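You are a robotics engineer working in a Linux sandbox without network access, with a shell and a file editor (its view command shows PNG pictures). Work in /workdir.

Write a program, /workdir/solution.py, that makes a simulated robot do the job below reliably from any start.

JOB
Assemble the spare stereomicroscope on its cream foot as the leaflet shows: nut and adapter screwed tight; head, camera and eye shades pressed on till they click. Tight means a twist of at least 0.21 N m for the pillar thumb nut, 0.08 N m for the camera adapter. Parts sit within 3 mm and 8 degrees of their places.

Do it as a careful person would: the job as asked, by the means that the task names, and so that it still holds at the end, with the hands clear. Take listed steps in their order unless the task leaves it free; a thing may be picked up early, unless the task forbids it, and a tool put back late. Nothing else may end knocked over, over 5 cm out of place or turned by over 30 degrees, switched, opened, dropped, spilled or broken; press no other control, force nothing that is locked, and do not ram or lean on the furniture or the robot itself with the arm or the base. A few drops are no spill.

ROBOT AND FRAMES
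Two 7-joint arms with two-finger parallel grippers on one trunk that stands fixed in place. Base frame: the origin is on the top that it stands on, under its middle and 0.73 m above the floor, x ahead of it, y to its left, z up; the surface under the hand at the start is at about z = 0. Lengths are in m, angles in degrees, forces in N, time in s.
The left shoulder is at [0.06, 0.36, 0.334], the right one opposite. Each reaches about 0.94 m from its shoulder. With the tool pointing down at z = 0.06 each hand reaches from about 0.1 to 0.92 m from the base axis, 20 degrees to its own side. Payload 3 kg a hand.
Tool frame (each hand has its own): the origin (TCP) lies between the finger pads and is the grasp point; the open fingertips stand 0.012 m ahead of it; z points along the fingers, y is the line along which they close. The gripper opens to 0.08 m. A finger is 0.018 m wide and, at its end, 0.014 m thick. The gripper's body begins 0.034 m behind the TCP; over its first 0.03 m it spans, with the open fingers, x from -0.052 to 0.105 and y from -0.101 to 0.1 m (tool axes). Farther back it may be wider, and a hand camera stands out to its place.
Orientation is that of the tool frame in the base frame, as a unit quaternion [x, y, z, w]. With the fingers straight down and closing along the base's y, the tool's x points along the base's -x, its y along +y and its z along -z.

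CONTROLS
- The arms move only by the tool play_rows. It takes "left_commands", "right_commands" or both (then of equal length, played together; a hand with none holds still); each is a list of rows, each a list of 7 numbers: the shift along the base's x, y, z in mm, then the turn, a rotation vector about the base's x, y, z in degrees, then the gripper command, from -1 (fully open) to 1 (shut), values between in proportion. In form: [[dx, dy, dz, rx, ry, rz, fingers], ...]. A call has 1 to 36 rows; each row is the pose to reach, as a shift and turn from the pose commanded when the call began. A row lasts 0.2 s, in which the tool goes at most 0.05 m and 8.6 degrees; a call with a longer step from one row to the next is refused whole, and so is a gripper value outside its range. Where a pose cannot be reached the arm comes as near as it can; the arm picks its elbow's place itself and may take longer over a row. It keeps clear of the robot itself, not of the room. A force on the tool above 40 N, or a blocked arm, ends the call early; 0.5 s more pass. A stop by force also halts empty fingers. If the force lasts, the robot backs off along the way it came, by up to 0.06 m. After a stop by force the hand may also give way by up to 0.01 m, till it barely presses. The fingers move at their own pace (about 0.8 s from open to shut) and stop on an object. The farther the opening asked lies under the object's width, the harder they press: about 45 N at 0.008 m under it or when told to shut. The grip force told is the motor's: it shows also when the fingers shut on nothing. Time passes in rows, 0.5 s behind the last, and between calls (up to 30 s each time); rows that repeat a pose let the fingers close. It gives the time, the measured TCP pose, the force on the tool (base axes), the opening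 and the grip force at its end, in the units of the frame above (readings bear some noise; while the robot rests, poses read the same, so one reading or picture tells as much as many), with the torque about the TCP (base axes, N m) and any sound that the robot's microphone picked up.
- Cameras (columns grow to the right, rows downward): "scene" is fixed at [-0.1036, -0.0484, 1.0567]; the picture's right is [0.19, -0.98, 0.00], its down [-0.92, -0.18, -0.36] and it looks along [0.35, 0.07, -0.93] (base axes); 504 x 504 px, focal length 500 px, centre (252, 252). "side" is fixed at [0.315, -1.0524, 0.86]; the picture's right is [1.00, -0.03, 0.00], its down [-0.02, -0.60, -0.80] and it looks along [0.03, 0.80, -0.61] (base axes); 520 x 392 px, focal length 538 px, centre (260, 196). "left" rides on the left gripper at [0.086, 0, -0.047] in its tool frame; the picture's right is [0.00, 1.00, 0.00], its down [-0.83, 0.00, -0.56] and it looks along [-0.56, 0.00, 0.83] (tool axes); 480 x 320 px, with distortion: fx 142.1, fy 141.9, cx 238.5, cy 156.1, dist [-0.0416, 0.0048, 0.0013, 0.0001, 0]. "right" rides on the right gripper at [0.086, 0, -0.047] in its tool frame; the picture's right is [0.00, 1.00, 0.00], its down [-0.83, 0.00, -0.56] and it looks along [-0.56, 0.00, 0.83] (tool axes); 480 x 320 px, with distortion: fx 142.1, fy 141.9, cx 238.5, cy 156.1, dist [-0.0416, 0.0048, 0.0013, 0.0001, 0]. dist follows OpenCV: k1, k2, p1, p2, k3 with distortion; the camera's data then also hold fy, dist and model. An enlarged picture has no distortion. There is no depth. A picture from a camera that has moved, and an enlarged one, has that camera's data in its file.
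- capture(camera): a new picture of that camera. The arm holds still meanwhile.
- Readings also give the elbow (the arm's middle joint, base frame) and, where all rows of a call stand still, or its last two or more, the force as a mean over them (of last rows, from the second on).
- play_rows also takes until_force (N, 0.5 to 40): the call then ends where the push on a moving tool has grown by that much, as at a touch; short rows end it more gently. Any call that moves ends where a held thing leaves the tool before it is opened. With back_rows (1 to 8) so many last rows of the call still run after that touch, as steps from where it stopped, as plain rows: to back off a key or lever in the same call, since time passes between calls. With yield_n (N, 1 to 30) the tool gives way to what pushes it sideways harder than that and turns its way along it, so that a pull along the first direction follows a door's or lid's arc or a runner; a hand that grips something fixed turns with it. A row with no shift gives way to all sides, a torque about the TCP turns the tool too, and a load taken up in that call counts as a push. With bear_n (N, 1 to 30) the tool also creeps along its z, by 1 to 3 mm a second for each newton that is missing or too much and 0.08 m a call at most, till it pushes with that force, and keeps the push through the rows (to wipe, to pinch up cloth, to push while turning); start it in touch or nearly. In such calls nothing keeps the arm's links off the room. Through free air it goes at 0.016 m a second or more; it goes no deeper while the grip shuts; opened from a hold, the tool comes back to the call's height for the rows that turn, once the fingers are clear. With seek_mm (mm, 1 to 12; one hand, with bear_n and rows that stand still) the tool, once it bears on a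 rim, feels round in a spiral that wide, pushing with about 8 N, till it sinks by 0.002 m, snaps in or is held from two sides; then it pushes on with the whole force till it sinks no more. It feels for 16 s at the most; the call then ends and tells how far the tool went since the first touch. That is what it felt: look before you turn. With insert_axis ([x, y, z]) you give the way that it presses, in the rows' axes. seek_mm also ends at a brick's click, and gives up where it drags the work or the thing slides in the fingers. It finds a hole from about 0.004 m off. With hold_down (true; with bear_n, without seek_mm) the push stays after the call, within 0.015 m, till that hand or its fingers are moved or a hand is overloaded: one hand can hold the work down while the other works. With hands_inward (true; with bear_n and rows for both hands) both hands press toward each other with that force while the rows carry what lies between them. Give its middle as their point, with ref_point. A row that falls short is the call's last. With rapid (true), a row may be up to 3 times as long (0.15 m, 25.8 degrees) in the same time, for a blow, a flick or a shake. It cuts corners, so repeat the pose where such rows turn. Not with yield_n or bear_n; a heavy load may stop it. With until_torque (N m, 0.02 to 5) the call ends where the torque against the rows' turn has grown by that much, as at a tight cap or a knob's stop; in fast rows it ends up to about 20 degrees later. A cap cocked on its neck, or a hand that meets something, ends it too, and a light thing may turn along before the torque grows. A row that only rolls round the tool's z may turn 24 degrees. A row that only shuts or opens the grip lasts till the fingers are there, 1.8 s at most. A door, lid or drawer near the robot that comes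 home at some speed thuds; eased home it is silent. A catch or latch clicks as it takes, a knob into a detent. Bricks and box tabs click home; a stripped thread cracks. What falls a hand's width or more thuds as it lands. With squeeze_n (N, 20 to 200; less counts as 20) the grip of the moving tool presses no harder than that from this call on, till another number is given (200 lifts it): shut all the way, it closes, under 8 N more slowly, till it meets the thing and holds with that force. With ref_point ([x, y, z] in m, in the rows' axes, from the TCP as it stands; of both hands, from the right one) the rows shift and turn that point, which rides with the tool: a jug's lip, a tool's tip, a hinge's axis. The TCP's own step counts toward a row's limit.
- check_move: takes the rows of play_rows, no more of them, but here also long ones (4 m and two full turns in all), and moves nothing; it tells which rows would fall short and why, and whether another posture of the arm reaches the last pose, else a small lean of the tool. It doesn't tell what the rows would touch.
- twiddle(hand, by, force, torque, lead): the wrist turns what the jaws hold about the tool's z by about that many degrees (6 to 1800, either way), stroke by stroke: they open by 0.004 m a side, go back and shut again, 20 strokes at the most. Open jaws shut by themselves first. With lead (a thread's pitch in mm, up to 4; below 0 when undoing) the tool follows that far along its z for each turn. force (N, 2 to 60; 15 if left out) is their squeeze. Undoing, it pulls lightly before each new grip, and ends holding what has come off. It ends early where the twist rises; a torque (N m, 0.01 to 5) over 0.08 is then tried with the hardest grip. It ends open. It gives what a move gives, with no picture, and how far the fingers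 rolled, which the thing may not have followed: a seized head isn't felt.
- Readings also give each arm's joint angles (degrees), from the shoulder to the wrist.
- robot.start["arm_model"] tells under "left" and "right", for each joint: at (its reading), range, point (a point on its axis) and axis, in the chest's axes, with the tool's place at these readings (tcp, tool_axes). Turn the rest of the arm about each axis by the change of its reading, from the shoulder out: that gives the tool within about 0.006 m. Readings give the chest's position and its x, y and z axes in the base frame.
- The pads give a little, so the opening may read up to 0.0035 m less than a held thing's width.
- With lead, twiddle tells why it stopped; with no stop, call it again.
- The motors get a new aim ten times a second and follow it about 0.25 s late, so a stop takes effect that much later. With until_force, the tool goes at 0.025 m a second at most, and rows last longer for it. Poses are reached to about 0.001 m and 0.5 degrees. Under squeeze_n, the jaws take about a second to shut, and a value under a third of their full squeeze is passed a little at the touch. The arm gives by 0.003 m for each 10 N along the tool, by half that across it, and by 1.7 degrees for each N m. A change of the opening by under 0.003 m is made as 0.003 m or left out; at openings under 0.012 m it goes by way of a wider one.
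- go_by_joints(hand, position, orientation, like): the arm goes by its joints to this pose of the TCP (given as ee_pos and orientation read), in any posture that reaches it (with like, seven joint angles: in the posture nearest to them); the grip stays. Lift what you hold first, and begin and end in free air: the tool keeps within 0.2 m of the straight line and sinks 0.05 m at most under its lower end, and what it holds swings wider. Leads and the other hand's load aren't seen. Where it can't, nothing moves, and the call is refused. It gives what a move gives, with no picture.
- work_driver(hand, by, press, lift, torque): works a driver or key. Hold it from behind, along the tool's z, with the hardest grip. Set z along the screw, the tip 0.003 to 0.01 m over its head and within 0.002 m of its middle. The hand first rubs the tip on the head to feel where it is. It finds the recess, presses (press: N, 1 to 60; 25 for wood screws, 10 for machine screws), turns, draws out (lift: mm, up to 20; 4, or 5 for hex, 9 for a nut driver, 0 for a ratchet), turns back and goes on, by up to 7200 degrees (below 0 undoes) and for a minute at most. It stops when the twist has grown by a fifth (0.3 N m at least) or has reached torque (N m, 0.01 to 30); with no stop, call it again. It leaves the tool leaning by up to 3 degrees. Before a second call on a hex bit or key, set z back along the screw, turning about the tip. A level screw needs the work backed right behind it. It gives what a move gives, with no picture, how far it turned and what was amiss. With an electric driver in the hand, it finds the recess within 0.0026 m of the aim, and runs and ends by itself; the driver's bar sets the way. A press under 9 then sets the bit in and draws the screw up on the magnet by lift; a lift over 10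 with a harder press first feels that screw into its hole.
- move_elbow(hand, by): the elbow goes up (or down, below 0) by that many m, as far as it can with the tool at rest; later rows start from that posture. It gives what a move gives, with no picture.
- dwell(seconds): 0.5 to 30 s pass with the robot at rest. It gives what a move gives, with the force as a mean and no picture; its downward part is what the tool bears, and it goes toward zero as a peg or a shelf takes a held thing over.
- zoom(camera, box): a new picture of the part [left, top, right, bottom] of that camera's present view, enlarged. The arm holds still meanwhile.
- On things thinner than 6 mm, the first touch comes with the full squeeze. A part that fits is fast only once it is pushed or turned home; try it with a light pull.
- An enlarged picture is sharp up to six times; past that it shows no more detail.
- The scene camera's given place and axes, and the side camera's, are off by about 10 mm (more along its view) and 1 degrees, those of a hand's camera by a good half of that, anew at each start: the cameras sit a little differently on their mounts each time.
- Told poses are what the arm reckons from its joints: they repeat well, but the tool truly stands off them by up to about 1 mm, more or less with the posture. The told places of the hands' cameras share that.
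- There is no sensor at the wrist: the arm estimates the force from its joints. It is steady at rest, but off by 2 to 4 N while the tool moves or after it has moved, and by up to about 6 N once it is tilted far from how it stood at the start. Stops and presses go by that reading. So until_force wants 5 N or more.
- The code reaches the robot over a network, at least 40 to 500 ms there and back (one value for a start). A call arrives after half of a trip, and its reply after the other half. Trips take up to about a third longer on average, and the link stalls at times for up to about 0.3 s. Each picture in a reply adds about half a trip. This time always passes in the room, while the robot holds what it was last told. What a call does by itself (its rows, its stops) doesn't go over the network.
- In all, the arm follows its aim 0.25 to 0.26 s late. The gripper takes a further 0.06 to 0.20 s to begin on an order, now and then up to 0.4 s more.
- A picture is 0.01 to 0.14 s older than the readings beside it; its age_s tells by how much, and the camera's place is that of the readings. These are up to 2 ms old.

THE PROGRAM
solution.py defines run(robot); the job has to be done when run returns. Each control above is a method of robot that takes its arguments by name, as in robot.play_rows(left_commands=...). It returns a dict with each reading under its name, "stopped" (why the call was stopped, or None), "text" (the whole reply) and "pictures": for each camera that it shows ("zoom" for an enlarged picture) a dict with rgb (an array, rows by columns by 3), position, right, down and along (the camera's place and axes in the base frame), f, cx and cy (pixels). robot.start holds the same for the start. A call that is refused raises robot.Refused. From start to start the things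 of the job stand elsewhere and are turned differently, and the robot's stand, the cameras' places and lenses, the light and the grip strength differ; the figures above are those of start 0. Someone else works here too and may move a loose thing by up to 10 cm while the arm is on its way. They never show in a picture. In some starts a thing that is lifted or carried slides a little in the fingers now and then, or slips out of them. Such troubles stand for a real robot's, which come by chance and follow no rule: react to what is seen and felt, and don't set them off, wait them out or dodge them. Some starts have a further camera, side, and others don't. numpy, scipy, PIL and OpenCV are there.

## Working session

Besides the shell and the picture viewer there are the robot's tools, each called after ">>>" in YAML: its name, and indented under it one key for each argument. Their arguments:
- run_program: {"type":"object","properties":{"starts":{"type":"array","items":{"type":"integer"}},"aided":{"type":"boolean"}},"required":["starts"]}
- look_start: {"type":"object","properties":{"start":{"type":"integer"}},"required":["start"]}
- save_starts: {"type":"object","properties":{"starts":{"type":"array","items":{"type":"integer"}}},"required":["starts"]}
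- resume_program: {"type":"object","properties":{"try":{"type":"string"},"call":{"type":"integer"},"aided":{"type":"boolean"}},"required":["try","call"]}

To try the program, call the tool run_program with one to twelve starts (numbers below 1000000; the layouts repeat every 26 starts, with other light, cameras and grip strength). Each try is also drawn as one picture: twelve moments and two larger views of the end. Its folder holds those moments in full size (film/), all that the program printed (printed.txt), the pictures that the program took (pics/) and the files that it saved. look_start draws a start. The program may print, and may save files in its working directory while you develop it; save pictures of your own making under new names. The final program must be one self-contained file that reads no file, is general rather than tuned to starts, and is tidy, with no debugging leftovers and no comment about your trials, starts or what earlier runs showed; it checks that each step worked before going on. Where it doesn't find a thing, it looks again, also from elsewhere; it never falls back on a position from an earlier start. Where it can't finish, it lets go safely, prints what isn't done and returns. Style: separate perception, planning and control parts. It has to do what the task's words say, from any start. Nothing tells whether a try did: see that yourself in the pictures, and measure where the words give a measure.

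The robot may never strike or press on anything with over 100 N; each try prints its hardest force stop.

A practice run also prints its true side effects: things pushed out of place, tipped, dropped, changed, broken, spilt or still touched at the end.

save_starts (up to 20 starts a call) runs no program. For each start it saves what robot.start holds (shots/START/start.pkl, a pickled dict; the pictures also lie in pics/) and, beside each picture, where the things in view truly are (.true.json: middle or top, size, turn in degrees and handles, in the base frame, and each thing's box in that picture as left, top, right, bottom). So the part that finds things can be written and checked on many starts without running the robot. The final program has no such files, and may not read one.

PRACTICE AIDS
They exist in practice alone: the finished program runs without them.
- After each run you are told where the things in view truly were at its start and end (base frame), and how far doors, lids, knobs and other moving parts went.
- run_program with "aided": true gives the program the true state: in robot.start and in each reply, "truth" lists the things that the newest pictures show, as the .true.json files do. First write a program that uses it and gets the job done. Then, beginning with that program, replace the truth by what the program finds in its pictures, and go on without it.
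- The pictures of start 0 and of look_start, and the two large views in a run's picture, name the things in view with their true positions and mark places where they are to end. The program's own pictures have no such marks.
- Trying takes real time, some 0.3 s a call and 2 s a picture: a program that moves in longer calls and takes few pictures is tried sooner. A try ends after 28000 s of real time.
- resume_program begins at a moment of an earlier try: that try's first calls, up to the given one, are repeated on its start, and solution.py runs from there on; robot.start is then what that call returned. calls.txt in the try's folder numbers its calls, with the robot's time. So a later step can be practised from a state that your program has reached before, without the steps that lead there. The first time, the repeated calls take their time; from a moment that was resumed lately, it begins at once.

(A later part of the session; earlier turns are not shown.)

```bash
cd /workdir; ps aux | grep t_rests | head; cat src/a_geometry.py src/b_solids.py src/b_xkit.py
```

```text
agent     6585  0.0  0.0   4320  2676 ?        S    19:07   0:00 grep t_rests
import copy
import itertools
from collections import Counter
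from contextlib import suppress
from dataclasses import dataclass, field, replace
from functools import cache, cached_property

import cv2
import numpy as np
from scipy.optimize import least_squares
from scipy.spatial import ConvexHull
from scipy.spatial.transform import Rotation

MM = 1e-3
HANDS = ("left", "right")


class Trouble(Exception):
    """A step did not go as planned; the message says what was seen or felt."""


class Surprise(Trouble):
    """A trouble which shows that the things on the bench are not all where they were thought to be."""


# ======================================================================================
# Geometry: a pose is a 4 x 4 matrix, lengths are in m, angles in degrees
# ======================================================================================

def shift(x=0.0, y=0.0, z=0.0):
    pose = np.eye(4)
    pose[:3, 3] = x, y, z
    return pose


def turn(x=0.0, y=0.0, z=0.0):
    """The pose that only rotates, by the rotation vector (x, y, z)."""
    pose = np.eye(4)
    pose[:3, :3] = cv2.Rodrigues(np.radians([x, y, z], dtype=float))[0]
    return pose


def inverse(pose):
    result = np.eye(4)
    result[:3, :3] = pose[:3, :3].T
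    result[:3, 3] = -pose[:3, :3].T @ pose[:3, 3]
    return result


def transform(pose, points):
    return np.asarray(points, float) @ pose[:3, :3].T + pose[:3, 3]


def unit(vectors):
    return vectors / np.maximum(np.linalg.norm(vectors, axis=-1, keepdims=True), 1e-12)


def rotation_between(start, end):
    """The rotation vector, in base axes, that takes one pose's axes to the other's."""
    return np.degrees(cv2.Rodrigues(end[:3, :3] @ start[:3, :3].T)[0].ravel())


def blend(start, end, share):
    """The pose that lies this share of the straight way from start to end."""
    pose = turn(*share * rotation_between(start, end)) @ start
    pose[:3, 3] = start[:3, 3] + share * (end[:3, 3] - start[:3, 3])
    return pose


def along(pose, way, length):
    return shift(*way * length) @ pose


def gap(a, b):
    return float(np.linalg.norm(a[:3, 3] - b[:3, 3]))


def angle_between(a, b):
    return float(np.degrees(np.arccos(np.clip(unit(a) @ unit(b), -1, 1))))


def heading(pose):
    return float(np.degrees(np.arctan2(pose[1, 0], pose[0, 0])))


def levelled(pose):
    """The pose that stands upright on the table at the same place and heading."""
    return shift(*pose[:2, 3]) @ turn(z=heading(pose))


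def wrap(degrees, period=360.0):
    return (degrees + period / 2) % period - period / 2


UP = np.array([0.0, 0.0, 1.0])
FINGERS_DOWN = turn(y=180)

# ======================================================================================
# The kit: solids that describe the parts, for the cameras and for the planner
# ======================================================================================

QUADRANTS = np.array([(1, 1), (-1, 1), (-1, -1), (1, -1)])


class Solid:
    """A closed profile of (radius, height) corners, swept round z or round a rectangle of half sides `core`.

    Sizes are given in mm; `at` is the solid's pose within its part, and `paint` names its colour.
    """
    CELL = 0.2 * MM

    def __init__(self, paint, *profile, core=(0, 0), at=np.eye(4)):
        self.paint, self.at = paint, at
        self.profile, self.core = np.array(profile) * MM, np.array(core) * MM
        self.radius, self.top = self.profile.max(axis=0)
        self.bottom = self.profile[:, 1].min()
        corners = (self.profile - (0, self.bottom)) / self.CELL + 2
        corners[self.profile[:, 0] == 0, 0] = -2
        section = np.zeros((int(corners[:, 1].max()) + 3, int(corners[:, 0].max()) + 3), np.uint8)
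        cv2.fillPoly(section, [np.round(corners).astype(np.int32)], 1)
        self.section = cv2.erode(section, np.ones((3, 3), np.uint8)) > 0

    def rim(self, radius, spacing):
        """Anchors on the core and outward directions of points spaced round the solid."""
        count = int(np.clip(np.pi / 2 * radius / spacing + 0.5, 0 if self.core.any() else 3, 24))
        anchors, angles = [], []
        for index, quadrant in enumerate(QUADRANTS):
            start, end = quadrant * self.core, QUADRANTS[(index + 1) % 4] * self.core
            steps = int(np.clip(np.abs(end - start).max() / spacing + 0.5, 0, 60))
            anchors += [start] * count + [start + (end - start) * (k + 0.5) / steps for k in range(steps)]
            angles += [index + (k + 0.5) / count for k in range(count)] + [index + 1] * steps
        angles = np.array(angles) * np.pi / 2
        return np.reshape(anchors, (-1, 2)), np.stack([np.cos(angles), np.sin(angles)], axis=1)

    def ring(self, radius, height, spacing):
        anchors, outward = self.rim(radius, spacing)
        zeros = np.zeros((len(anchors), 1))
        return (np.hstack([anchors + radius * outward, zeros + height]),
                np.hstack([-outward[:, 1:], outward[:, :1], zeros]))

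    def segments(self):
        return zip(self.profile, np.roll(self.profile, -1, axis=0))

    def edges(self, eye, spacing):
        """Points on the creases and on the contours seen from `eye`, with their tangents (part frame)."""
        found = [self.ring(radius, height, spacing) for radius, height in self.profile if radius > 0]
        eye = transform(inverse(self.at), eye)
        for (r0, z0), (r1, z1) in self.segments():
            count = int(min(abs(z1 - z0) / spacing, 20))
            if count < 1 or min(r0, r1) == 0:
                continue
            share = (np.arange(count)[:, None] + 0.5) / count
            for quadrant in QUADRANTS:
                toward = eye[:2] - quadrant * self.core
                cosine = (r0 + (eye[2] - z0) * (r1 - r0) / (z1 - z0)) / np.linalg.norm(toward)
                for side in (-1, 1) if abs(cosine) < 1 else ():
                    angle = np.arctan2(toward[1], toward[0]) + side * np.arccos(cosine)
                    outward = np.array([np.cos(angle), np.sin(angle)])
                    if (outward * quadrant > 0).all():
                        a, b = (np.append(quadrant * self.core + r * outward, z) for r, z in ((r0, z0), (r1, z1)))
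                        found.append((a + share * (b - a), np.tile(unit(b - a), (count, 1))))
        points, tangents = (np.concatenate(group) for group in zip(*found))
        return transform(self.at, points), tangents @ self.at[:3, :3].T

    def skin(self, spacing):
        """Points spread over the solid's faces (part frame)."""
        points = []
        for start, end in self.segments():
            count = int(np.linalg.norm(end - start) / spacing) + 1 if max(start[0], end[0]) > 0 else 0
            points += [self.ring(*start + (end - start) * (k + 0.5) / count, spacing)[0] for k in range(count)]
            if start[0] == 0:
                xs, ys = (np.linspace(-half, half, int(2 * half / spacing) + 1) for half in self.core)
                points.append([(x, y, start[1]) for x in xs for y in ys])
        return transform(self.at, np.concatenate(points))

    def corners(self, spacing=4 * MM):
        """Points on all the creases (part frame)."""
        return transform(self.at, np.concatenate([self.ring(r, z, spacing)[0] for r, z in self.profile]))

    def hides(self, points, eye):
        """Which points the solid hides from the eye (part frame)."""
        local = inverse(self.at)
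        points, eye = transform(local, points), transform(local, eye)
        rays = eye - points
        rays = np.where(np.abs(rays) < 1e-9, 1e-9, rays)
        wide = self.core + self.radius
        bounds = (np.array([[*-wide, self.bottom], [*wide, self.top]])[:, None] - points) / rays
        enter, leave = np.maximum(bounds.min(axis=0).max(axis=1), 0), np.minimum(bounds.max(axis=0).min(axis=1), 1)
        crossing = np.flatnonzero(leave > enter)
        shares = enter[crossing, None] + (leave - enter)[crossing, None] * np.linspace(0.02, 0.98, 25)
        probes = points[crossing, None] + shares[..., None] * rays[crossing, None]
        outside = np.maximum(np.abs(probes[..., :2]) - self.core, 0)
        rows = ((probes[..., 2] - self.bottom) / self.CELL + 2.5).astype(int)
        columns = (np.hypot(outside[..., 0], outside[..., 1]) / self.CELL + 2.5).astype(int)
        hidden = np.zeros(len(points), bool)
        hidden[crossing] = self.section[rows.clip(0, len(self.section) - 1),
                                        columns.clip(0, self.section.shape[1] - 1)].any(axis=1)
        return hidden

    def moved(self, pose):
        twin = copy.copy(self)
        twin.at = pose @ self.at
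        return twin


def rod(paint, radius, bottom, top, bevel=0.0, hole=0.0, **placing):
    """A full solid with straight sides and, if wanted, a bevel round its top and the mouth of a hole in its bottom."""
    underside = [(0, bottom + hole), (hole, bottom)] if hole else [(0, bottom)]
    shoulder = [(radius, top - bevel)] if bevel else []
    return Solid(paint, *underside, (radius, bottom), *shoulder, (radius - bevel, top), (0, top), **placing)


def tube(paint, inner, outer, bottom, top, **placing):
    return Solid(paint, (inner, bottom), (outer, bottom), (outer, top), (inner, top), **placing)


def mm(x=0.0, y=0.0, z=0.0):
    return shift(x * MM, y * MM, z * MM)


def placed(solids, pose):
    return [solid.moved(pose) for solid in solids]



# Each paint against the bench's wood, in logarithms: red to green, blue to green, how far these may stray,
# and the least and the greatest brightness.
PAINTS = dict(cream=(-0.21, 0.23, 0.15, -0.3, 3), black=(-0.2, 0.25, 0.32, -3, 0.05),
              metal=(-0.23, 0.29, 0.25, -3, 3), glass=(-0.38, 0.43, 0.3, -3, 3), blue=(-0.55, 0.8, 0.3, -3, 3),
              green=(-0.88, 0, 0.4, -3, 3), red=(0.6, 0.22, 0.45, -3, 3), yellow=(-0.05, -0.2, 0.45, -3, 3))
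GROUNDS = dict(wood=(0, 0, 0.1, -0.8, 3), mat=(-0.68, 0.54, 0.1, -0.9, 3), line=(-0.52, 0.46, 0.1, -0.45, 3))


@dataclass(eq=False)
class Grip:
    tool: np.ndarray        # the tool's pose in the part's frame
    width: float
    cost: float


def grips(width, heights, pitches=(0,), yaws=(0,), at=(0, 0), back=0.0, cost=0.0):
    """Grips across a part. A pitch above 0 leans the hand away from its camera; `back` draws it out a little."""
    return [Grip(mm(*at, height) @ turn(z=yaw) @ turn(y=pitch) @ mm(z=back) @ FINGERS_DOWN, width * MM,
                 cost + abs(pitch) / 20 + 0.3 * rank)
            for rank, height in enumerate(heights) for pitch in pitches for yaw in yaws]


@dataclass(eq=False)
class Kind:
    """A sort of part. Its frame stands under the hole or shank by which it is fitted, with z as in the assembly."""
    name: str
    solids: list
    grips: list = field(default_factory=list)
    period: float = 0.0     # the least turn about z that makes no difference; 0 for a round part
    lies: bool = False      # whether it is laid out on its side
    reversible: bool = False

    def turns(self, step=15):
        """The turns about z, at least `step` apart, that make no difference."""
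        return [turn(z=angle) for angle in np.arange(0, 360, self.period or step)]

    @cached_property
    def hull(self):
        return np.concatenate([solid.corners() for solid in self.solids])

    @cached_property
    def outline(self):
        """A few of the hull's points, spread over it."""
        corners = self.hull[ConvexHull(self.hull).vertices]
        return corners[::len(corners) // 40 + 1]

    @cached_property
    def centre(self):
        return (self.hull.min(axis=0) + self.hull.max(axis=0)) / 2

    @cached_property
    def radius(self):
        return np.linalg.norm(self.hull - self.centre, axis=1).max()

    @cached_property
    def grain(self):
        return np.clip(self.radius / 18, 1.6 * MM, 5 * MM)

    @cached_property
    def skin(self):
        """Points spread over the faces, and the number of each one's paint."""
        patches = [solid.skin(self.grain) for solid in self.solids]
        paints = [list(PAINTS).index(solid.paint) for solid in self.solids]
        return np.concatenate(patches), np.repeat(paints, [len(patch) for patch in patches])

    @cached_property
    def rests(self):
        """The ways in which the part can stay on a table, with its centre over the origin; the most upright first."""
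        middle = self.skin[0].mean(axis=0)
        faces = ConvexHull(self.hull - middle).equations
        footings = -faces[:, None, :3] * faces[:, None, 3:]
        if self.period:
            leans = np.cross(faces[:, None, :3], np.vstack([np.eye(3), -np.eye(3)]))
            footings = footings + 0.04 * faces[:, None, 3:] * leans
        stable = (footings @ faces[:, :3].T + faces[:, 3]).max(axis=(1, 2)) < 0.02 * MM
        downs = [-UP]
        for down in faces[stable][np.argsort(-faces[stable, 3]), :3]:
            down = down if self.period else np.array([-np.hypot(*down[:2]), 0, down[2]])
            twins = [down * (side, side, end) for side in ((1, -1) if self.period == 180 else (1,))
                     for end in ((1, -1) if self.reversible else (1,))]
            if all(angle_between(twin, other) > 20 for other in downs for twin in twins):
                downs.append(down)
        tilts = [turn(*unit(np.cross(down, -UP) + (0, 1e-9, 0)) * angle_between(down, -UP))
                 for down in sorted(downs, key=lambda down: down[2])]
        return [shift(*-transform(t, self.centre)[:2], -transform(t, self.hull)[:, 2].min()) @ t for t in tilts]

    @property
    def usual_rest(self):
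        return self.rests[1 if self.lies else 0]


LEANS = (0, 15, -15, 30, -25, 42, 51)
TUBES = [mm(side * 30, -19.4, 42) @ turn(x=30) for side in (1, -1)]
AXLES = [mm(z=26) @ turn(y=side * 90) for side in (1, -1)]

ARM_BASES = [solid.moved(mm(60, side * 360)) for side in (1, -1) for solid in (
    rod("cream", 10, 0, 20, core=(74, 85), at=mm(-70)), rod("cream", 72, 0, 60, core=(40, 0), at=mm(-40)),
    rod("cream", 64, 60, 140, core=(20, 0), at=mm(-20)), rod("cream", 57, 140, 330))]
STAND = Kind("robot's stand", [rod("black", 49, 0, 88), rod("black", 1, 87, 110, core=(96, 27), at=mm(-22)),
                               rod("black", 26, 0, 900, at=mm(-14, 0, 108) @ turn(y=-9)), *ARM_BASES])
EASEL = Kind("leaflet", [
    rod("cream", 1, -4, 0, core=(149, 210), at=mm(z=4) @ turn(y=-61) @ mm(150)),
    rod("metal", 1, 0, 3, core=(94, 210), at=mm(95))], period=360)
FOOT = Kind("microscope foot", [
    rod("cream", 15.5, 0, 15.6, bevel=1, core=(56.8, 71.8)),
    rod("cream", 8, 15.6, 18.5, core=(57.6, 45.7), at=mm(y=-26.8)),
    tube("cream", 28.8, 28.9, 18.4, 18.5, at=mm(y=-27)),
    rod("cream", 4, 15.6, 65, core=(14.9, 11.9), at=mm(y=57)),
    rod("metal", 1, 65, 136.4, core=(10.8, 7.8), at=mm(y=57)),
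    rod("metal", 4.7, 136.4, 150.5, at=mm(y=57)),
    *(rod("metal", 2.1, 18.5, 30.2, at=mm(side * 50, -19)) for side in (1, -1))], period=360)
DISC = Kind("stage disc", [rod("cream", 28, 0, 8.8)], grips(55.5, (17.2, 18.5), LEANS), reversible=True)
CLIP = Kind("stage clip", [rod("metal", 8.5, 0, 17.7, bevel=0.8, hole=3.9),
                           rod("metal", 0.1, 6.1, 7.1, core=(13.9, 3.4), at=mm(22))],
            grips(17, (16.5, 18), LEANS, (0, 180)) + grips(17, (21,), LEANS[:3], range(15, 360, 30), cost=1), period=360)
COLLAR = Kind("stop collar", [Solid("black", (1.2, 0), (5.5, 0), (5.5, 23.8), (1.2, 23.8), core=(12.8, 9.8))],
              grips(30.6, (26,), LEANS) + grips(36.6, (26,), LEANS, (90,)), period=180, reversible=True)
FOCUS_ARM = Kind("focus arm", [
    Solid("cream", (0.1, 0), (8, 0), (8, 47.6), (0.1, 47.6), core=(12.2, 9.2)),
    rod("cream", 2, 16.5, 32.9, core=(12.8, 18.7), at=mm(y=-36.2)),
    tube("cream", 26.6, 29.8, 18.9, 33.7, at=mm(y=-84)),
    rod("cream", 1, 0, 16.5, core=(8, 4), at=mm(y=-49)),
    rod("metal", 3, -38, 38, at=AXLES[0]), rod("metal", 9.2, -21.9, 21.9, at=AXLES[0])],
    grips(29.6, (33,), LEANS, (90, -90), at=(0, -36)) + grips(34.4, (48,), LEANS, (0, 180), cost=1)
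    + grips(59.6, (31,), LEANS, (90, -90), at=(0, -84), cost=3), period=360)
NUT = Kind("pillar thumb nut", [rod("black", 15.1, 0, 19, bevel=1.5, hole=6.3)], grips(31, (16.5,), LEANS))
WHEEL = Kind("focus wheel", [rod("blue", 18.6, 0, 19.8, bevel=1.5, hole=4), rod("metal", 9, 19.8, 20)],
             grips(37, (18,), (45, 30, 15, 0, -15), cost=0))
LIGHT = Kind("light ring", [
    Solid("black", (19.3, 0), (23.5, 0), (25.5, 2), (25.5, 21.5), (29.3, 21.5), (29.3, 35), (20.7, 35), (19.3, 33.4)),
    tube("cream", 25, 25.6, 2.8, 6.6), tube("yellow", 28.8, 29.4, 24.9, 31.2)], grips(58.5, (37,), LEANS))
OBJECTIVE = Kind("zoom objective", [
    rod("black", 18.7, 0, 43), tube("red", 18.2, 18.8, 3.4, 7.4), rod("cream", 26, 43, 52.7),
    rod("metal", 21.3, 52.7, 87, bevel=1.5), rod("glass", 14.9, 87, 87.1)], grips(43, (77,), LEANS))
ZOOM_RING = Kind("zoom ring", [tube("black", 22.7, 27.8, 0, 19.8)], grips(55.5, (18,), LEANS), reversible=True)
HEAD = Kind("binocular head", [
    rod("cream", 9.8, 13.8, 38.7, core=(35, 18)), tube("cream", 22, 26, 0, 13.8),
    rod("metal", 8.8, 38.7, 51.6, bevel=1, at=mm(y=12.1)), rod("glass", 6.8, 51.6, 51.7, at=mm(y=12.1)),
    *(tube("black", 11.3, 13.8, 3, 23.8, at=pose) for pose in TUBES)],
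    grips(55.6, (40,), (0,), (0, 180)), period=360)
ADAPTER = Kind("camera adapter", [rod("metal", 14.2, 0, 31.7), rod("black", 10.8, 31.7, 41, bevel=1)],
               grips(28.5, (21,), (-45, -60, -75, -90, 75, 90), back=4), lies=True)
CAMERA = Kind("camera", [
    tube("black", 12.8, 19.9, 0, 9.5), rod("red", 21.9, 9.5, 33.7, bevel=2), rod("glass", 13, 33.7, 33.9)],
    grips(43.8, (26,), LEANS))
EYEPIECE = Kind("eyepiece", [
    rod("metal", 10, 0, 19.3), rod("black", 14.3, 19.3, 41.2), tube("cream", 13.8, 14.4, 20.7, 22.8),
    rod("black", 12, 41.2, 49, bevel=1.2), rod("glass", 9, 49, 49.1)], grips(28, (37,), LEANS))
SHADE = Kind("eye shade", [Solid("green", (12.3, 0), (15.6, 0), (15.6, 8.2), (18, 17.2), (15.4, 17.2), (12.3, 8.2))],
             grips(36, (16,), LEANS))


@dataclass(eq=False)
class Step:
    """How one part is fitted. Heights are in mm above its seat."""
    kind: Kind
    parent: Kind            # the part that takes it
    seat: np.ndarray        # its pose in the parent's frame
    entry: float            # the height at which it first meets its parent
    action: str = "set"     # set, slide, press or screw
    stop: float = 0.0       # the height down to which a light push has to bring it
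    effort: float = 0.0     # the hardest push in N, or the twist in N m
    pitch: float = 0.0      # of a thread, in mm
    which: int = 0          # of two parents of one kind


LEAFLET = [
    Step(DISC, FOOT, mm(0, -27, 16), 4, stop=2),
    *(Step(CLIP, FOOT, mm(side * 50, -19, 19.5) @ turn(z=90 + side * 90), 12, stop=2) for side in (1, -1)),
    Step(COLLAR, FOOT, mm(0, 57, 66), 86, "slide", 28),
    Step(FOCUS_ARM, FOOT, mm(0, 57, 90), 62, stop=4),
    Step(NUT, FOCUS_ARM, mm(z=48), 14, "screw", 7.8, effort=0.36, pitch=1.25),
    *(Step(WHEEL, FOCUS_ARM, axle @ mm(z=23), 15) for axle in AXLES),
    Step(LIGHT, FOCUS_ARM, mm(0, -84, 12.3), 22, stop=4),
    Step(OBJECTIVE, LIGHT, mm(z=-8), 43, stop=4),
    Step(ZOOM_RING, OBJECTIVE, mm(z=54), 34, stop=4),
    Step(HEAD, OBJECTIVE, mm(z=74), 14, "press", 5, effort=32),
    Step(ADAPTER, HEAD, mm(0, 12.1, 40.3), 11.4, "screw", 2.7, effort=0.22, pitch=1.0),
    Step(CAMERA, ADAPTER, mm(z=31.7), 10, "press", 6.5, effort=30),
    *(Step(EYEPIECE, HEAD, pose @ mm(z=4.5), 20, stop=1) for pose in TUBES),
    *(Step(SHADE, EYEPIECE, mm(z=41.2), 8, "press", 2, effort=22, which=which) for which in (0, 1))]

HEAD_STEP = next(step for step in LEAFLET if step.kind is HEAD)

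SCREWING_GRIPS = {NUT: grips(31, (16.5,))[0], ADAPTER: grips(28.5, (27,))[0]}
STEADYING_GRIPS = [grip for side in (1, -1) for pitch in (-90, -80, -70, -60)
                   for grip in grips(58, (25,), (pitch,), (90 + side * 90,), (side * 38, 0), cost=pitch / 10 + 4.5)]
```

```bash
cd /workdir; cat src/g_bench.py src/l_job.py
```

```text
# ======================================================================================
# Planning: what is on the bench, and how a part gets from one place to another
# ======================================================================================

@dataclass(eq=False)
class Part:
    kind: Kind
    pose: np.ndarray

    @property
    def centre(self):
        return transform(self.pose, self.kind.centre)

    @property
    def solids(self):
        return placed(self.kind.solids, self.pose)

    @property
    def toppled(self):
        return abs(self.pose[2, 2] - self.kind.usual_rest[2, 2]) > 0.05

    def overlaps(self, other):
        """Whether the two parts' ground plans cut each other by more than a little."""
        plans = [cv2.convexHull(np.float32(transform(p.pose, p.kind.hull)[:, :2] / MM)) for p in (self, other)]
        return cv2.intersectConvexConvex(*plans)[0] > 0.15 * min(map(cv2.contourArea, plans))

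    @property
    def blocks(self):
        return [block_round(solid) for solid in self.solids if solid.top - solid.bottom > 0.5 * MM]


def joined(parts, frame=np.eye(4)):
    """Several parts taken as one."""
    solids = placed([solid for part in parts for solid in part.solids], inverse(frame))
    return Part(Kind("assembly", solids, period=360), frame)


@dataclass
class Bench:
    room: list = field(default_factory=list)        # walls, and what has not been looked at
    fixtures: list = field(default_factory=lambda: [Part(STAND, np.eye(4))])
    fitted: list = field(default_factory=list)      # the foot, and the parts on it in the leaflet's order
    loose: list = field(default_factory=list)
    perched: Part = None                            # a part that sits on its parent but is not home yet
    head_turn: float = 0.0                          # how far the head is turned from its place

    @property
    def foot(self):
        return self.fitted[0]

    def parts(self, *without):
        return [part for part in self.fixtures + self.fitted + self.loose + [self.perched] if part not in (*without, None)]

    def blocks(self, *without):
        return self.room + [block for part in self.parts(*without) for block in part.blocks]

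    def find(self, kind, which=0):
        return [part for part in self.fitted if part.kind is kind][which]

    def parent(self, step):
        return self.find(step.parent, step.which)

    def seat(self, step):
        return self.parent(step).pose @ step.seat

    def level(self, kind):
        """How many loose fits lie between the foot and a part on it."""
        return 0 if kind is FOOT else 1 + self.level(next(step.parent for step in LEAFLET if step.kind is kind))

    def forget(self, part):
        self.loose = [other for other in self.loose if other is not part]
        self.perched = None if part is self.perched else self.perched

    def move_from(self, part, change):
        """Moves a fitted part, and all that were put on after it."""
        for later in filter(None, self.fitted[self.fitted.index(part):] + [self.perched]):
            later.pose = change @ later.pose

    def reseat(self):
        """Puts the fitted parts where they belong on the foot."""
        for part, step in zip(self.fitted[1:], LEAFLET):
            part.pose = self.seat(step) @ turn(z=self.head_turn if step.kind is HEAD else 0)


@dataclass
class Dock:
    """A place where a part is taken or left: its pose, the turns that make no difference, and the straight way out."""
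    pose: np.ndarray
    turns: list
    way: np.ndarray
    length: float
    gape: float             # how much wider than the part the fingers are there
    depth: float = 0.0      # how near to the pose the hand goes
    hull: np.ndarray = None     # points on a part that may as well be drawn out along the fingers

    def ways(self, tool, obstacles):
        """The ways out for a tool pose, each with its cost."""
        if abs(tool[:3, 1] @ self.way) < 0.3:
            yield 0.0, self.way
        if self.hull is not None and -0.98 < tool[2, 2] < -0.4:
            swept = self.hull - np.linspace(0.01, self.length, 8)[:, None, None] * tool[:3, 2]
            if obstacles.clearance(swept, 0.0).min() > 4 * MM:
                yield 1.0, -tool[:3, 2]


def table_dock(part):
    kind, turns = part.kind, part.kind.turns()
    if kind.reversible and part.toppled:
        turns += [choice @ shift(z=2 * kind.centre[2]) @ turn(y=180) for choice in turns]
    return Dock(part.pose, turns, UP, 0.1, 14 * MM, hull=transform(part.pose, kind.outline))


def seat_dock(step, seat):
    return Dock(seat, step.kind.turns(), seat[:3, 2], step.entry * MM + 0.06, 10 * MM,
                step.stop * MM if step.action == "slide" else 0.0)


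@dataclass
class Approach:
    """How one arm comes to a dock with a certain grip."""
    cost: float
    dock: Dock
    turn: np.ndarray        # the one chosen of the dock's turns
    way: np.ndarray
    posture: np.ndarray     # at the far end of the way
    inner: np.ndarray       # and at the dock


@dataclass
class Transfer:
    cost: float
    hand: str
    grip: Grip
    pick: Approach
    place: Approach


def best_approach(planner, grip, dock):
    """The least awkward way to bring a grip to a dock, or None."""
    balls = hand_balls(min(grip.width + dock.gape, FULLY_OPEN))
    body, fingers = balls[:len(HAND_BALLS)], balls[len(HAND_BALLS):]
    tools = dock.pose @ np.array(dock.turns) @ grip.tool
    inner = along(tools, dock.way, dock.depth)
    possible = (tools[:, 2, 2] < 0.3) & ((carried(inner, balls)[..., 2] - balls[:, 3]).min(axis=1) > MM)
    if possible.any():
        possible[possible] = planner.hand_clearance(inner[possible], balls) > 0.2 * MM
    options = []
    for choice, tool in itertools.compress(zip(dock.turns, tools), possible):
        for cost, way in dock.ways(tool, planner.obstacles):
            path = [along(tool, way, length) for length in np.linspace(dock.length, dock.depth, 7)]
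            body_room = planner.hand_clearance(path, body).min()
            finger_room = planner.hand_clearance(path[:-1] + [along(path[-1], way, 5 * MM)], fingers).min()
            if body_room > 3 * MM and finger_room > 1.5 * MM:
                cost += 4 * shortfall(body_room, 0.025) + 3 * shortfall(finger_room, 0.008)
                options.append((cost, choice, way, path))
    best = None
    for crowding, choice, way, path in sorted(options, key=lambda option: option[0]):
        if best and crowding > best.cost - 0.5:
            break
        strain, postures = planner.best_run(path)
        if crowding + strain < (best.cost if best else np.inf) and (
                strain < 3 or max(map(len, Router(planner, PARKED, postures[0], balls).seedling(postures[0]))) > 5):
            best = Approach(crowding + strain, dock, choice, way, postures[0], postures[-1])
    return best


def best_turning(planner, step, part):
    """The best approach to screw a part down, if the hand has room to turn all round; else None."""
    grip, dock = SCREWING_GRIPS[step.kind], seat_dock(step, part.pose)
    sweep = [part.pose @ choice @ mm(z=-step.stop) @ grip.tool for choice in dock.turns]
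    return best_approach(planner, grip, dock) if planner.hand_clearance(sweep, HAND_BALLS).min() > 3 * MM else None


def steadying_options(planners, head):
    """The ways to take the head from its side: cost, hand, grip and approach."""
    for (hand, planner), grip in itertools.product(planners.items(), STEADYING_GRIPS):
        approach = best_approach(planner, grip, Dock(head.pose, [np.eye(4)], -(head.pose @ grip.tool)[:3, 2], 0.05, 0.02))
        if approach:
            yield approach.cost + grip.cost, hand, grip, approach


def best_transfer(planners, choices, source, targets, penalty):
    """The hand and the grip that best suit the source and one of the targets, which are listed by preference; or None.
    `penalty` rates a hand and a grip by past trouble."""
    found = []
    for cost, hand, grip in sorted(((grip.cost + penalty(hand, grip), hand, grip) for grip in choices for hand in planners),
                                   key=lambda option: option[0]):
        if len(found) > 20 or any(cost > transfer.cost - 1 for transfer in found):
            break
        pick = best_approach(planners[hand], grip, source)
        place = pick and next(filter(None, (best_approach(planners[hand], grip, target) for target in targets)), None)
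        if place:
            found.append(Transfer(cost + pick.cost + place.cost, hand, grip, pick, place))
    return min(found, key=lambda transfer: transfer.cost, default=None)


def pinch(points, tool):
    """What the pads meet of a part's points: the middle, the width, and how many mm the contacts are from the
    pads' edges. None if the contacts do not face each other."""
    x, y, z = transform(inverse(tool), points).T
    inset = np.minimum(9 * MM - np.abs(x), 11 * MM - np.abs(z - MM))
    if not (inset > 2 * MM).any():
        return None
    low, high = y[inset > -3 * MM].min(), y[inset > -3 * MM].max()
    contacts = [(inset > 2 * MM) & (np.abs(y - side) < 1.2 * MM) for side in (low, high)]
    if not all(contact.any() for contact in contacts) or np.hypot(*(
            along[contacts[0]].mean() - along[contacts[1]].mean() for along in (x, z))) > 4 * MM:
        return None
    return (low + high) / 2, high - low, min(inset[contact].max() for contact in contacts) / MM


@cache
def spare_grips(kind):
    """Grips from all round a part, some of them with the fingertips only, for moving it about the table."""
    points, itself = np.vstack([kind.skin[0], kind.hull]), Obstacles(Part(kind, np.eye(4)).blocks)
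    faces = [np.eye(4)]
    if kind.period:
        faces = [turn(z=angle) for angle in range(0, int(kind.period), 90)] + [turn(x=90), turn(x=-90)]
    found = []
    for face, pitch, back, aside in itertools.product(faces, range(-180, 180, 10), range(0, 36, 5), (0, -6, 6)):
        tool = shift(*kind.centre) @ face @ turn(y=pitch) @ mm(aside, 0, back) @ FINGERS_DOWN
        middle, width, inset = pinch(points, tool) or (0, 0, 0)
        tool, balls = tool @ shift(y=middle), hand_balls(width + 14 * MM)
        if 0.012 < width < 0.064 and itself.clearance(carried(tool, balls), balls[:, 3]) > 3 * MM:
            found.append(Grip(tool, width, 11 - min(inset, 7) + np.hypot(aside, back) / 10))
    return found


def free_spots(bench):
    """Places on the table that both hands reach, the roomiest first and well apart."""
    spots = np.array([(x, y, 0.04) for x in np.arange(0.2, 0.56, 0.02) for y in np.arange(-0.4, 0.41, 0.02)])
    room = Obstacles(bench.blocks()).clearance(spots[:, None], 0.06) - 0.1 * np.abs(spots[:, 1]) ** 2
    chosen = []
    for spot in spots[np.argsort(-room)][:np.count_nonzero(room > 0)]:
        if all(np.linalg.norm(spot[:2] - other) > 0.12 for other in chosen):
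            chosen.append(spot[:2])
    return chosen[:6]


def spot_dock(spot, kind, rest):
    turns = [inverse(rest) @ turn(z=angle) @ rest @ own for angle in range(0, 360, 15)
             for own in (kind.turns(180) if abs(rest[2, 2]) < 0.9 else [np.eye(4)])]
    return Dock(shift(*spot) @ rest, turns, UP, 0.1, 14 * MM)

# ======================================================================================
# The job
# ======================================================================================

class Job:
    ATTEMPTS = 8
    AWKWARD = 11        # the cost of a transfer from which it is worth making way for a better one

    def __init__(self, robot):
        self.bench = Bench()
        self.mover = Mover(Link(robot), self.bench)
        self.observer = Observer(self.mover)
        self.surveyor = Surveyor(self.mover, self.observer.cameras)
        self.handler = Handler(self.mover, self.observer)
        self.troubles, self.attempted, self.moved = [], None, []

    def penalty(self, hand, grip):
        return sum(3 * (hand is other) + 2 * (grip is used) for other, used in self.troubles)

    def holder(self):
        return next((hand for hand, load in self.mover.loads.items() if load), None)

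    def pick(self, transfer, part, step):
        self.attempted = transfer.hand, transfer.grip
        self.handler.pick(transfer, part, step)

    def plan_fetch(self, part, step, *without):
        """The best transfer of a part to its seat, or None."""
        perched, choices = part is self.bench.perched, part.kind.grips
        source = replace(seat_dock(step, part.pose), depth=0.0) if perched else table_dock(part)
        if part.toppled and not perched:
            choices = choices + spare_grips(part.kind)
        return best_transfer(self.mover.planners(part, *without), choices, source,
                             [seat_dock(step, self.bench.seat(step))], self.penalty)

    def plan_relay(self, part, *without):
        """The best transfer of a part to a roomy spot, the right way up or else nearer to that; or None."""
        kind, planners, spots = part.kind, self.mover.planners(part, *without), free_spots(self.bench)
        rests = [kind.usual_rest] + [rest for rest in kind.rests[1:] if rest[2, 2] > part.pose[2, 2] + 0.2]
        return next(filter(None, (best_transfer(planners, kind.grips + spare_grips(kind), table_dock(part),
                                                [spot_dock(spot, kind, rest) for spot in spots], self.penalty)
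                                  for rest in rests)), None)

    def redirect(self, hand, docks):
        """Plans anew where a hand takes its load, as it holds it now. Tells whether one of the docks will do."""
        load, planner = self.mover.loads[hand], self.mover.planner(hand)
        grip = Grip(inverse(load.in_tool), load.grip.width, 0.0)
        place = next(filter(None, (best_approach(planner, grip, dock) for dock in docks)), None)
        load.place = place or load.place
        return bool(place)

    def put_down(self, hand):
        kind, spots = self.mover.loads[hand].part.kind, free_spots(self.bench)
        if not self.redirect(hand, (spot_dock(spot, kind, rest) for rest in kind.rests for spot in spots)):
            raise Trouble(f"there is no place to put the {kind.name} down")
        self.handler.set_down(hand)

    def make_way(self, part, step, limit):
        """Moves a part that is hard to take straight to its seat, or a neighbour in the way, if that costs less than
        `limit`. Tells whether it did."""
        ends = np.array([part.centre, self.bench.seat(step)[:3, 3]])[:, :2]
        apart = {other: np.linalg.norm(other.centre[:2] - ends, axis=1).min() for other in self.bench.loose}
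        options = []
        for other in sorted(apart, key=apart.get)[:5]:
            transfer = apart[other] < 0.18 and self.plan_relay(other)
            if transfer:
                after = other is part or self.plan_fetch(part, step, other)
                in_vain = not after or (other is not part and after.cost > self.AWKWARD)
                options.append((transfer.cost + 20 * in_vain + 15 * self.moved.count(other), transfer, other))
        cost, transfer, other = min(options, key=lambda option: option[0], default=(np.inf, None, None))
        if cost >= limit:
            return False
        self.moved.append(other)
        self.pick(transfer, other, step)
        self.handler.set_down(transfer.hand)
        return True

    def fetch(self, step):
        """Takes a part for this step with a hand that can bring it to its seat."""
        if step.kind in self.surveyor.missing():
            self.surveyor.review(step.kind)
        for _ in range(5):
            self.bench.reseat()
            parts = [self.bench.perched] if self.bench.perched else [p for p in self.bench.loose if p.kind is step.kind]
            plans = [(transfer, part) for part in parts for transfer in [self.plan_fetch(part, step)] if transfer]
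            transfer, part = min(plans, key=lambda plan: plan[0].cost, default=(None, parts[0]))
            cost = transfer.cost if transfer else np.inf
            if cost < self.AWKWARD or not self.make_way(part, step, cost - 4):
                if transfer is None:
                    break
                return self.pick(transfer, part, step)
        raise Trouble(f"no hand can bring the {step.kind.name} to its seat")

    def steady_head(self, offset, step=None):
        """Takes the head from its side and sets it right, so that the other hand has room for a step's screwing."""
        options = steadying_options(self.mover.planners(), self.bench.find(HEAD))
        for _, hand, grip, approach in sorted(options, key=lambda option: option[0] + self.penalty(*option[1:3])):
            planner = self.mover.planner(other_hand(hand), self.bench.perched, other_posture=approach.inner)
            if step is None or best_turning(planner, step, self.bench.perched):
                self.attempted = hand, grip
                return self.handler.steady_head(hand, grip, approach, offset)
        raise Trouble("no hand can steady the head")

    def tighten(self, step):
        """Screws the perched part down. Returns the hand that did it."""
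        if step.parent is HEAD:
            self.steady_head(turn(z=self.bench.head_turn), step)
        part, grip = self.bench.perched, SCREWING_GRIPS[step.kind]
        options = [(approach.cost + self.penalty(hand, grip), hand, approach)
                   for hand, planner in self.mover.planners(part).items()
                   for approach in [best_turning(planner, step, part)] if approach]
        if not options:
            raise Trouble(f"no hand can turn the {step.kind.name}")
        _, hand, approach = min(options, key=lambda option: option[0])
        if not self.handler.screw(hand, approach, step):
            self.handler.inspect(hand, step)
            raise Trouble(f"the {step.kind.name} turns without getting tight")
        return hand

    def place(self, step):
        """Puts this step's part on its parent. Returns the hand that did it."""
        if not self.holder():
            self.fetch(step)
        hand = self.holder()
        self.handler.mount(hand, step)
        return hand

    def attempt(self, step):
        if step.action == "press":
            self.place(step)
            return
        if step.action != "screw":
            hand = self.place(step)
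        else:
            if not self.bench.perched:
                self.handler.inspect(self.place(step), step)
            hand = self.tighten(step)
        offset = self.handler.inspect(hand, step)
        askew = abs(wrap(heading(offset), step.kind.period)) if step.kind.period else 0
        if offset[2, 3] > 2.8 * MM or max(angle_between(offset[:3, 2], UP), askew) > 6:
            raise Trouble(f"the {step.kind.name} sits {offset[2, 3] / MM:.0f} mm high and {askew:.0f} degrees off")

    def free_hands(self):
        """Gets the hands out of their docks. Returns the hand, if any, that left its load in its dock."""
        emptied = None
        for hand, arm in self.mover.arms.items():
            load, docked = self.mover.loads[hand], self.mover.exits[hand] is not None
            if hand != self.mover.steadying:
                self.mover.withdraw(hand)
            if load and not arm.grasps(load.grip.width):
                self.mover.loads[hand], emptied = None, hand if docked else None
        self.handler.free_head()
        return emptied

    def recover(self, step, trouble):
        """Finds out how things stand after a trouble. A part that would not go in twice is put down for a new grip."""
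        emptied = self.free_hands()
        if emptied and gap(self.mover.arms[emptied].pose, self.bench.seat(step)) < 0.2:
            with suppress(Surprise):
                self.handler.inspect(emptied, step)
        if isinstance(trouble, Surprise):
            self.surveyor.review(step.kind)
        hand = self.holder()
        if hand:
            load = self.mover.loads[hand]
            load.failures += 1
            if load.failures > 1 or load.part.kind is not step.kind or not self.redirect(
                    hand, [seat_dock(step, self.bench.seat(step))]):
                self.put_down(hand)

    def do(self, step):
        self.troubles, self.attempted, self.moved, last = [], None, [], None
        for _ in range(self.ATTEMPTS):
            try:
                if last:
                    self.recover(step, last)
                self.attempt(step)
            except Trouble as trouble:
                print(f"{step.kind.name}: {trouble}")
                self.troubles += [self.attempted] if self.attempted else []
                self.attempted, last = None, trouble
            else:
                self.bench.fitted.append(Part(step.kind, self.bench.seat(step)))
                self.bench.perched = None
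                return
        raise Trouble(f"the {step.kind.name} could not be fitted")

    def centre_head(self):
        """Looks whether the pressing has pushed or turned the head aside in its loose fit, and sets it right."""
        for attempt in range(4):
            offset, head = self.observer.head_offset(), self.bench.find(HEAD)
            centres = transform(inverse(head.pose), [part.centre for part in self.bench.fitted[self.bench.fitted.index(head):]])
            miss = np.linalg.norm(transform(offset, centres) - centres, axis=1).max() / MM
            if miss < (2, 2, 2.5, 3)[attempt]:
                return
            if attempt < 3:
                with suppress(Trouble):
                    self.steady_head(offset)
                self.free_hands()
        raise Trouble(f"the head stays {miss:.0f} mm beside its place")

    def let_go(self):
        """Puts down what is still held and takes both arms away, as far as that can be done safely."""
        with suppress(Trouble):
            self.free_hands()
            if self.holder():
                self.put_down(self.holder())
        for hand in HANDS:
            with suppress(Trouble):
                self.mover.park(hand)

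    def run(self):
        try:
            self.surveyor.explore()
            for step in LEAFLET:
                self.do(step)
            self.centre_head()
            print("The microscope is assembled.")
        except Trouble as trouble:
            left = [step.kind.name for step in LEAFLET[max(len(self.bench.fitted) - 1, 0):]]
            print(f"Stopped: {trouble}. Not fitted: {', '.join(left) or 'nothing'}.")
        self.let_go()


def run(robot):
    Job(robot).run()
```

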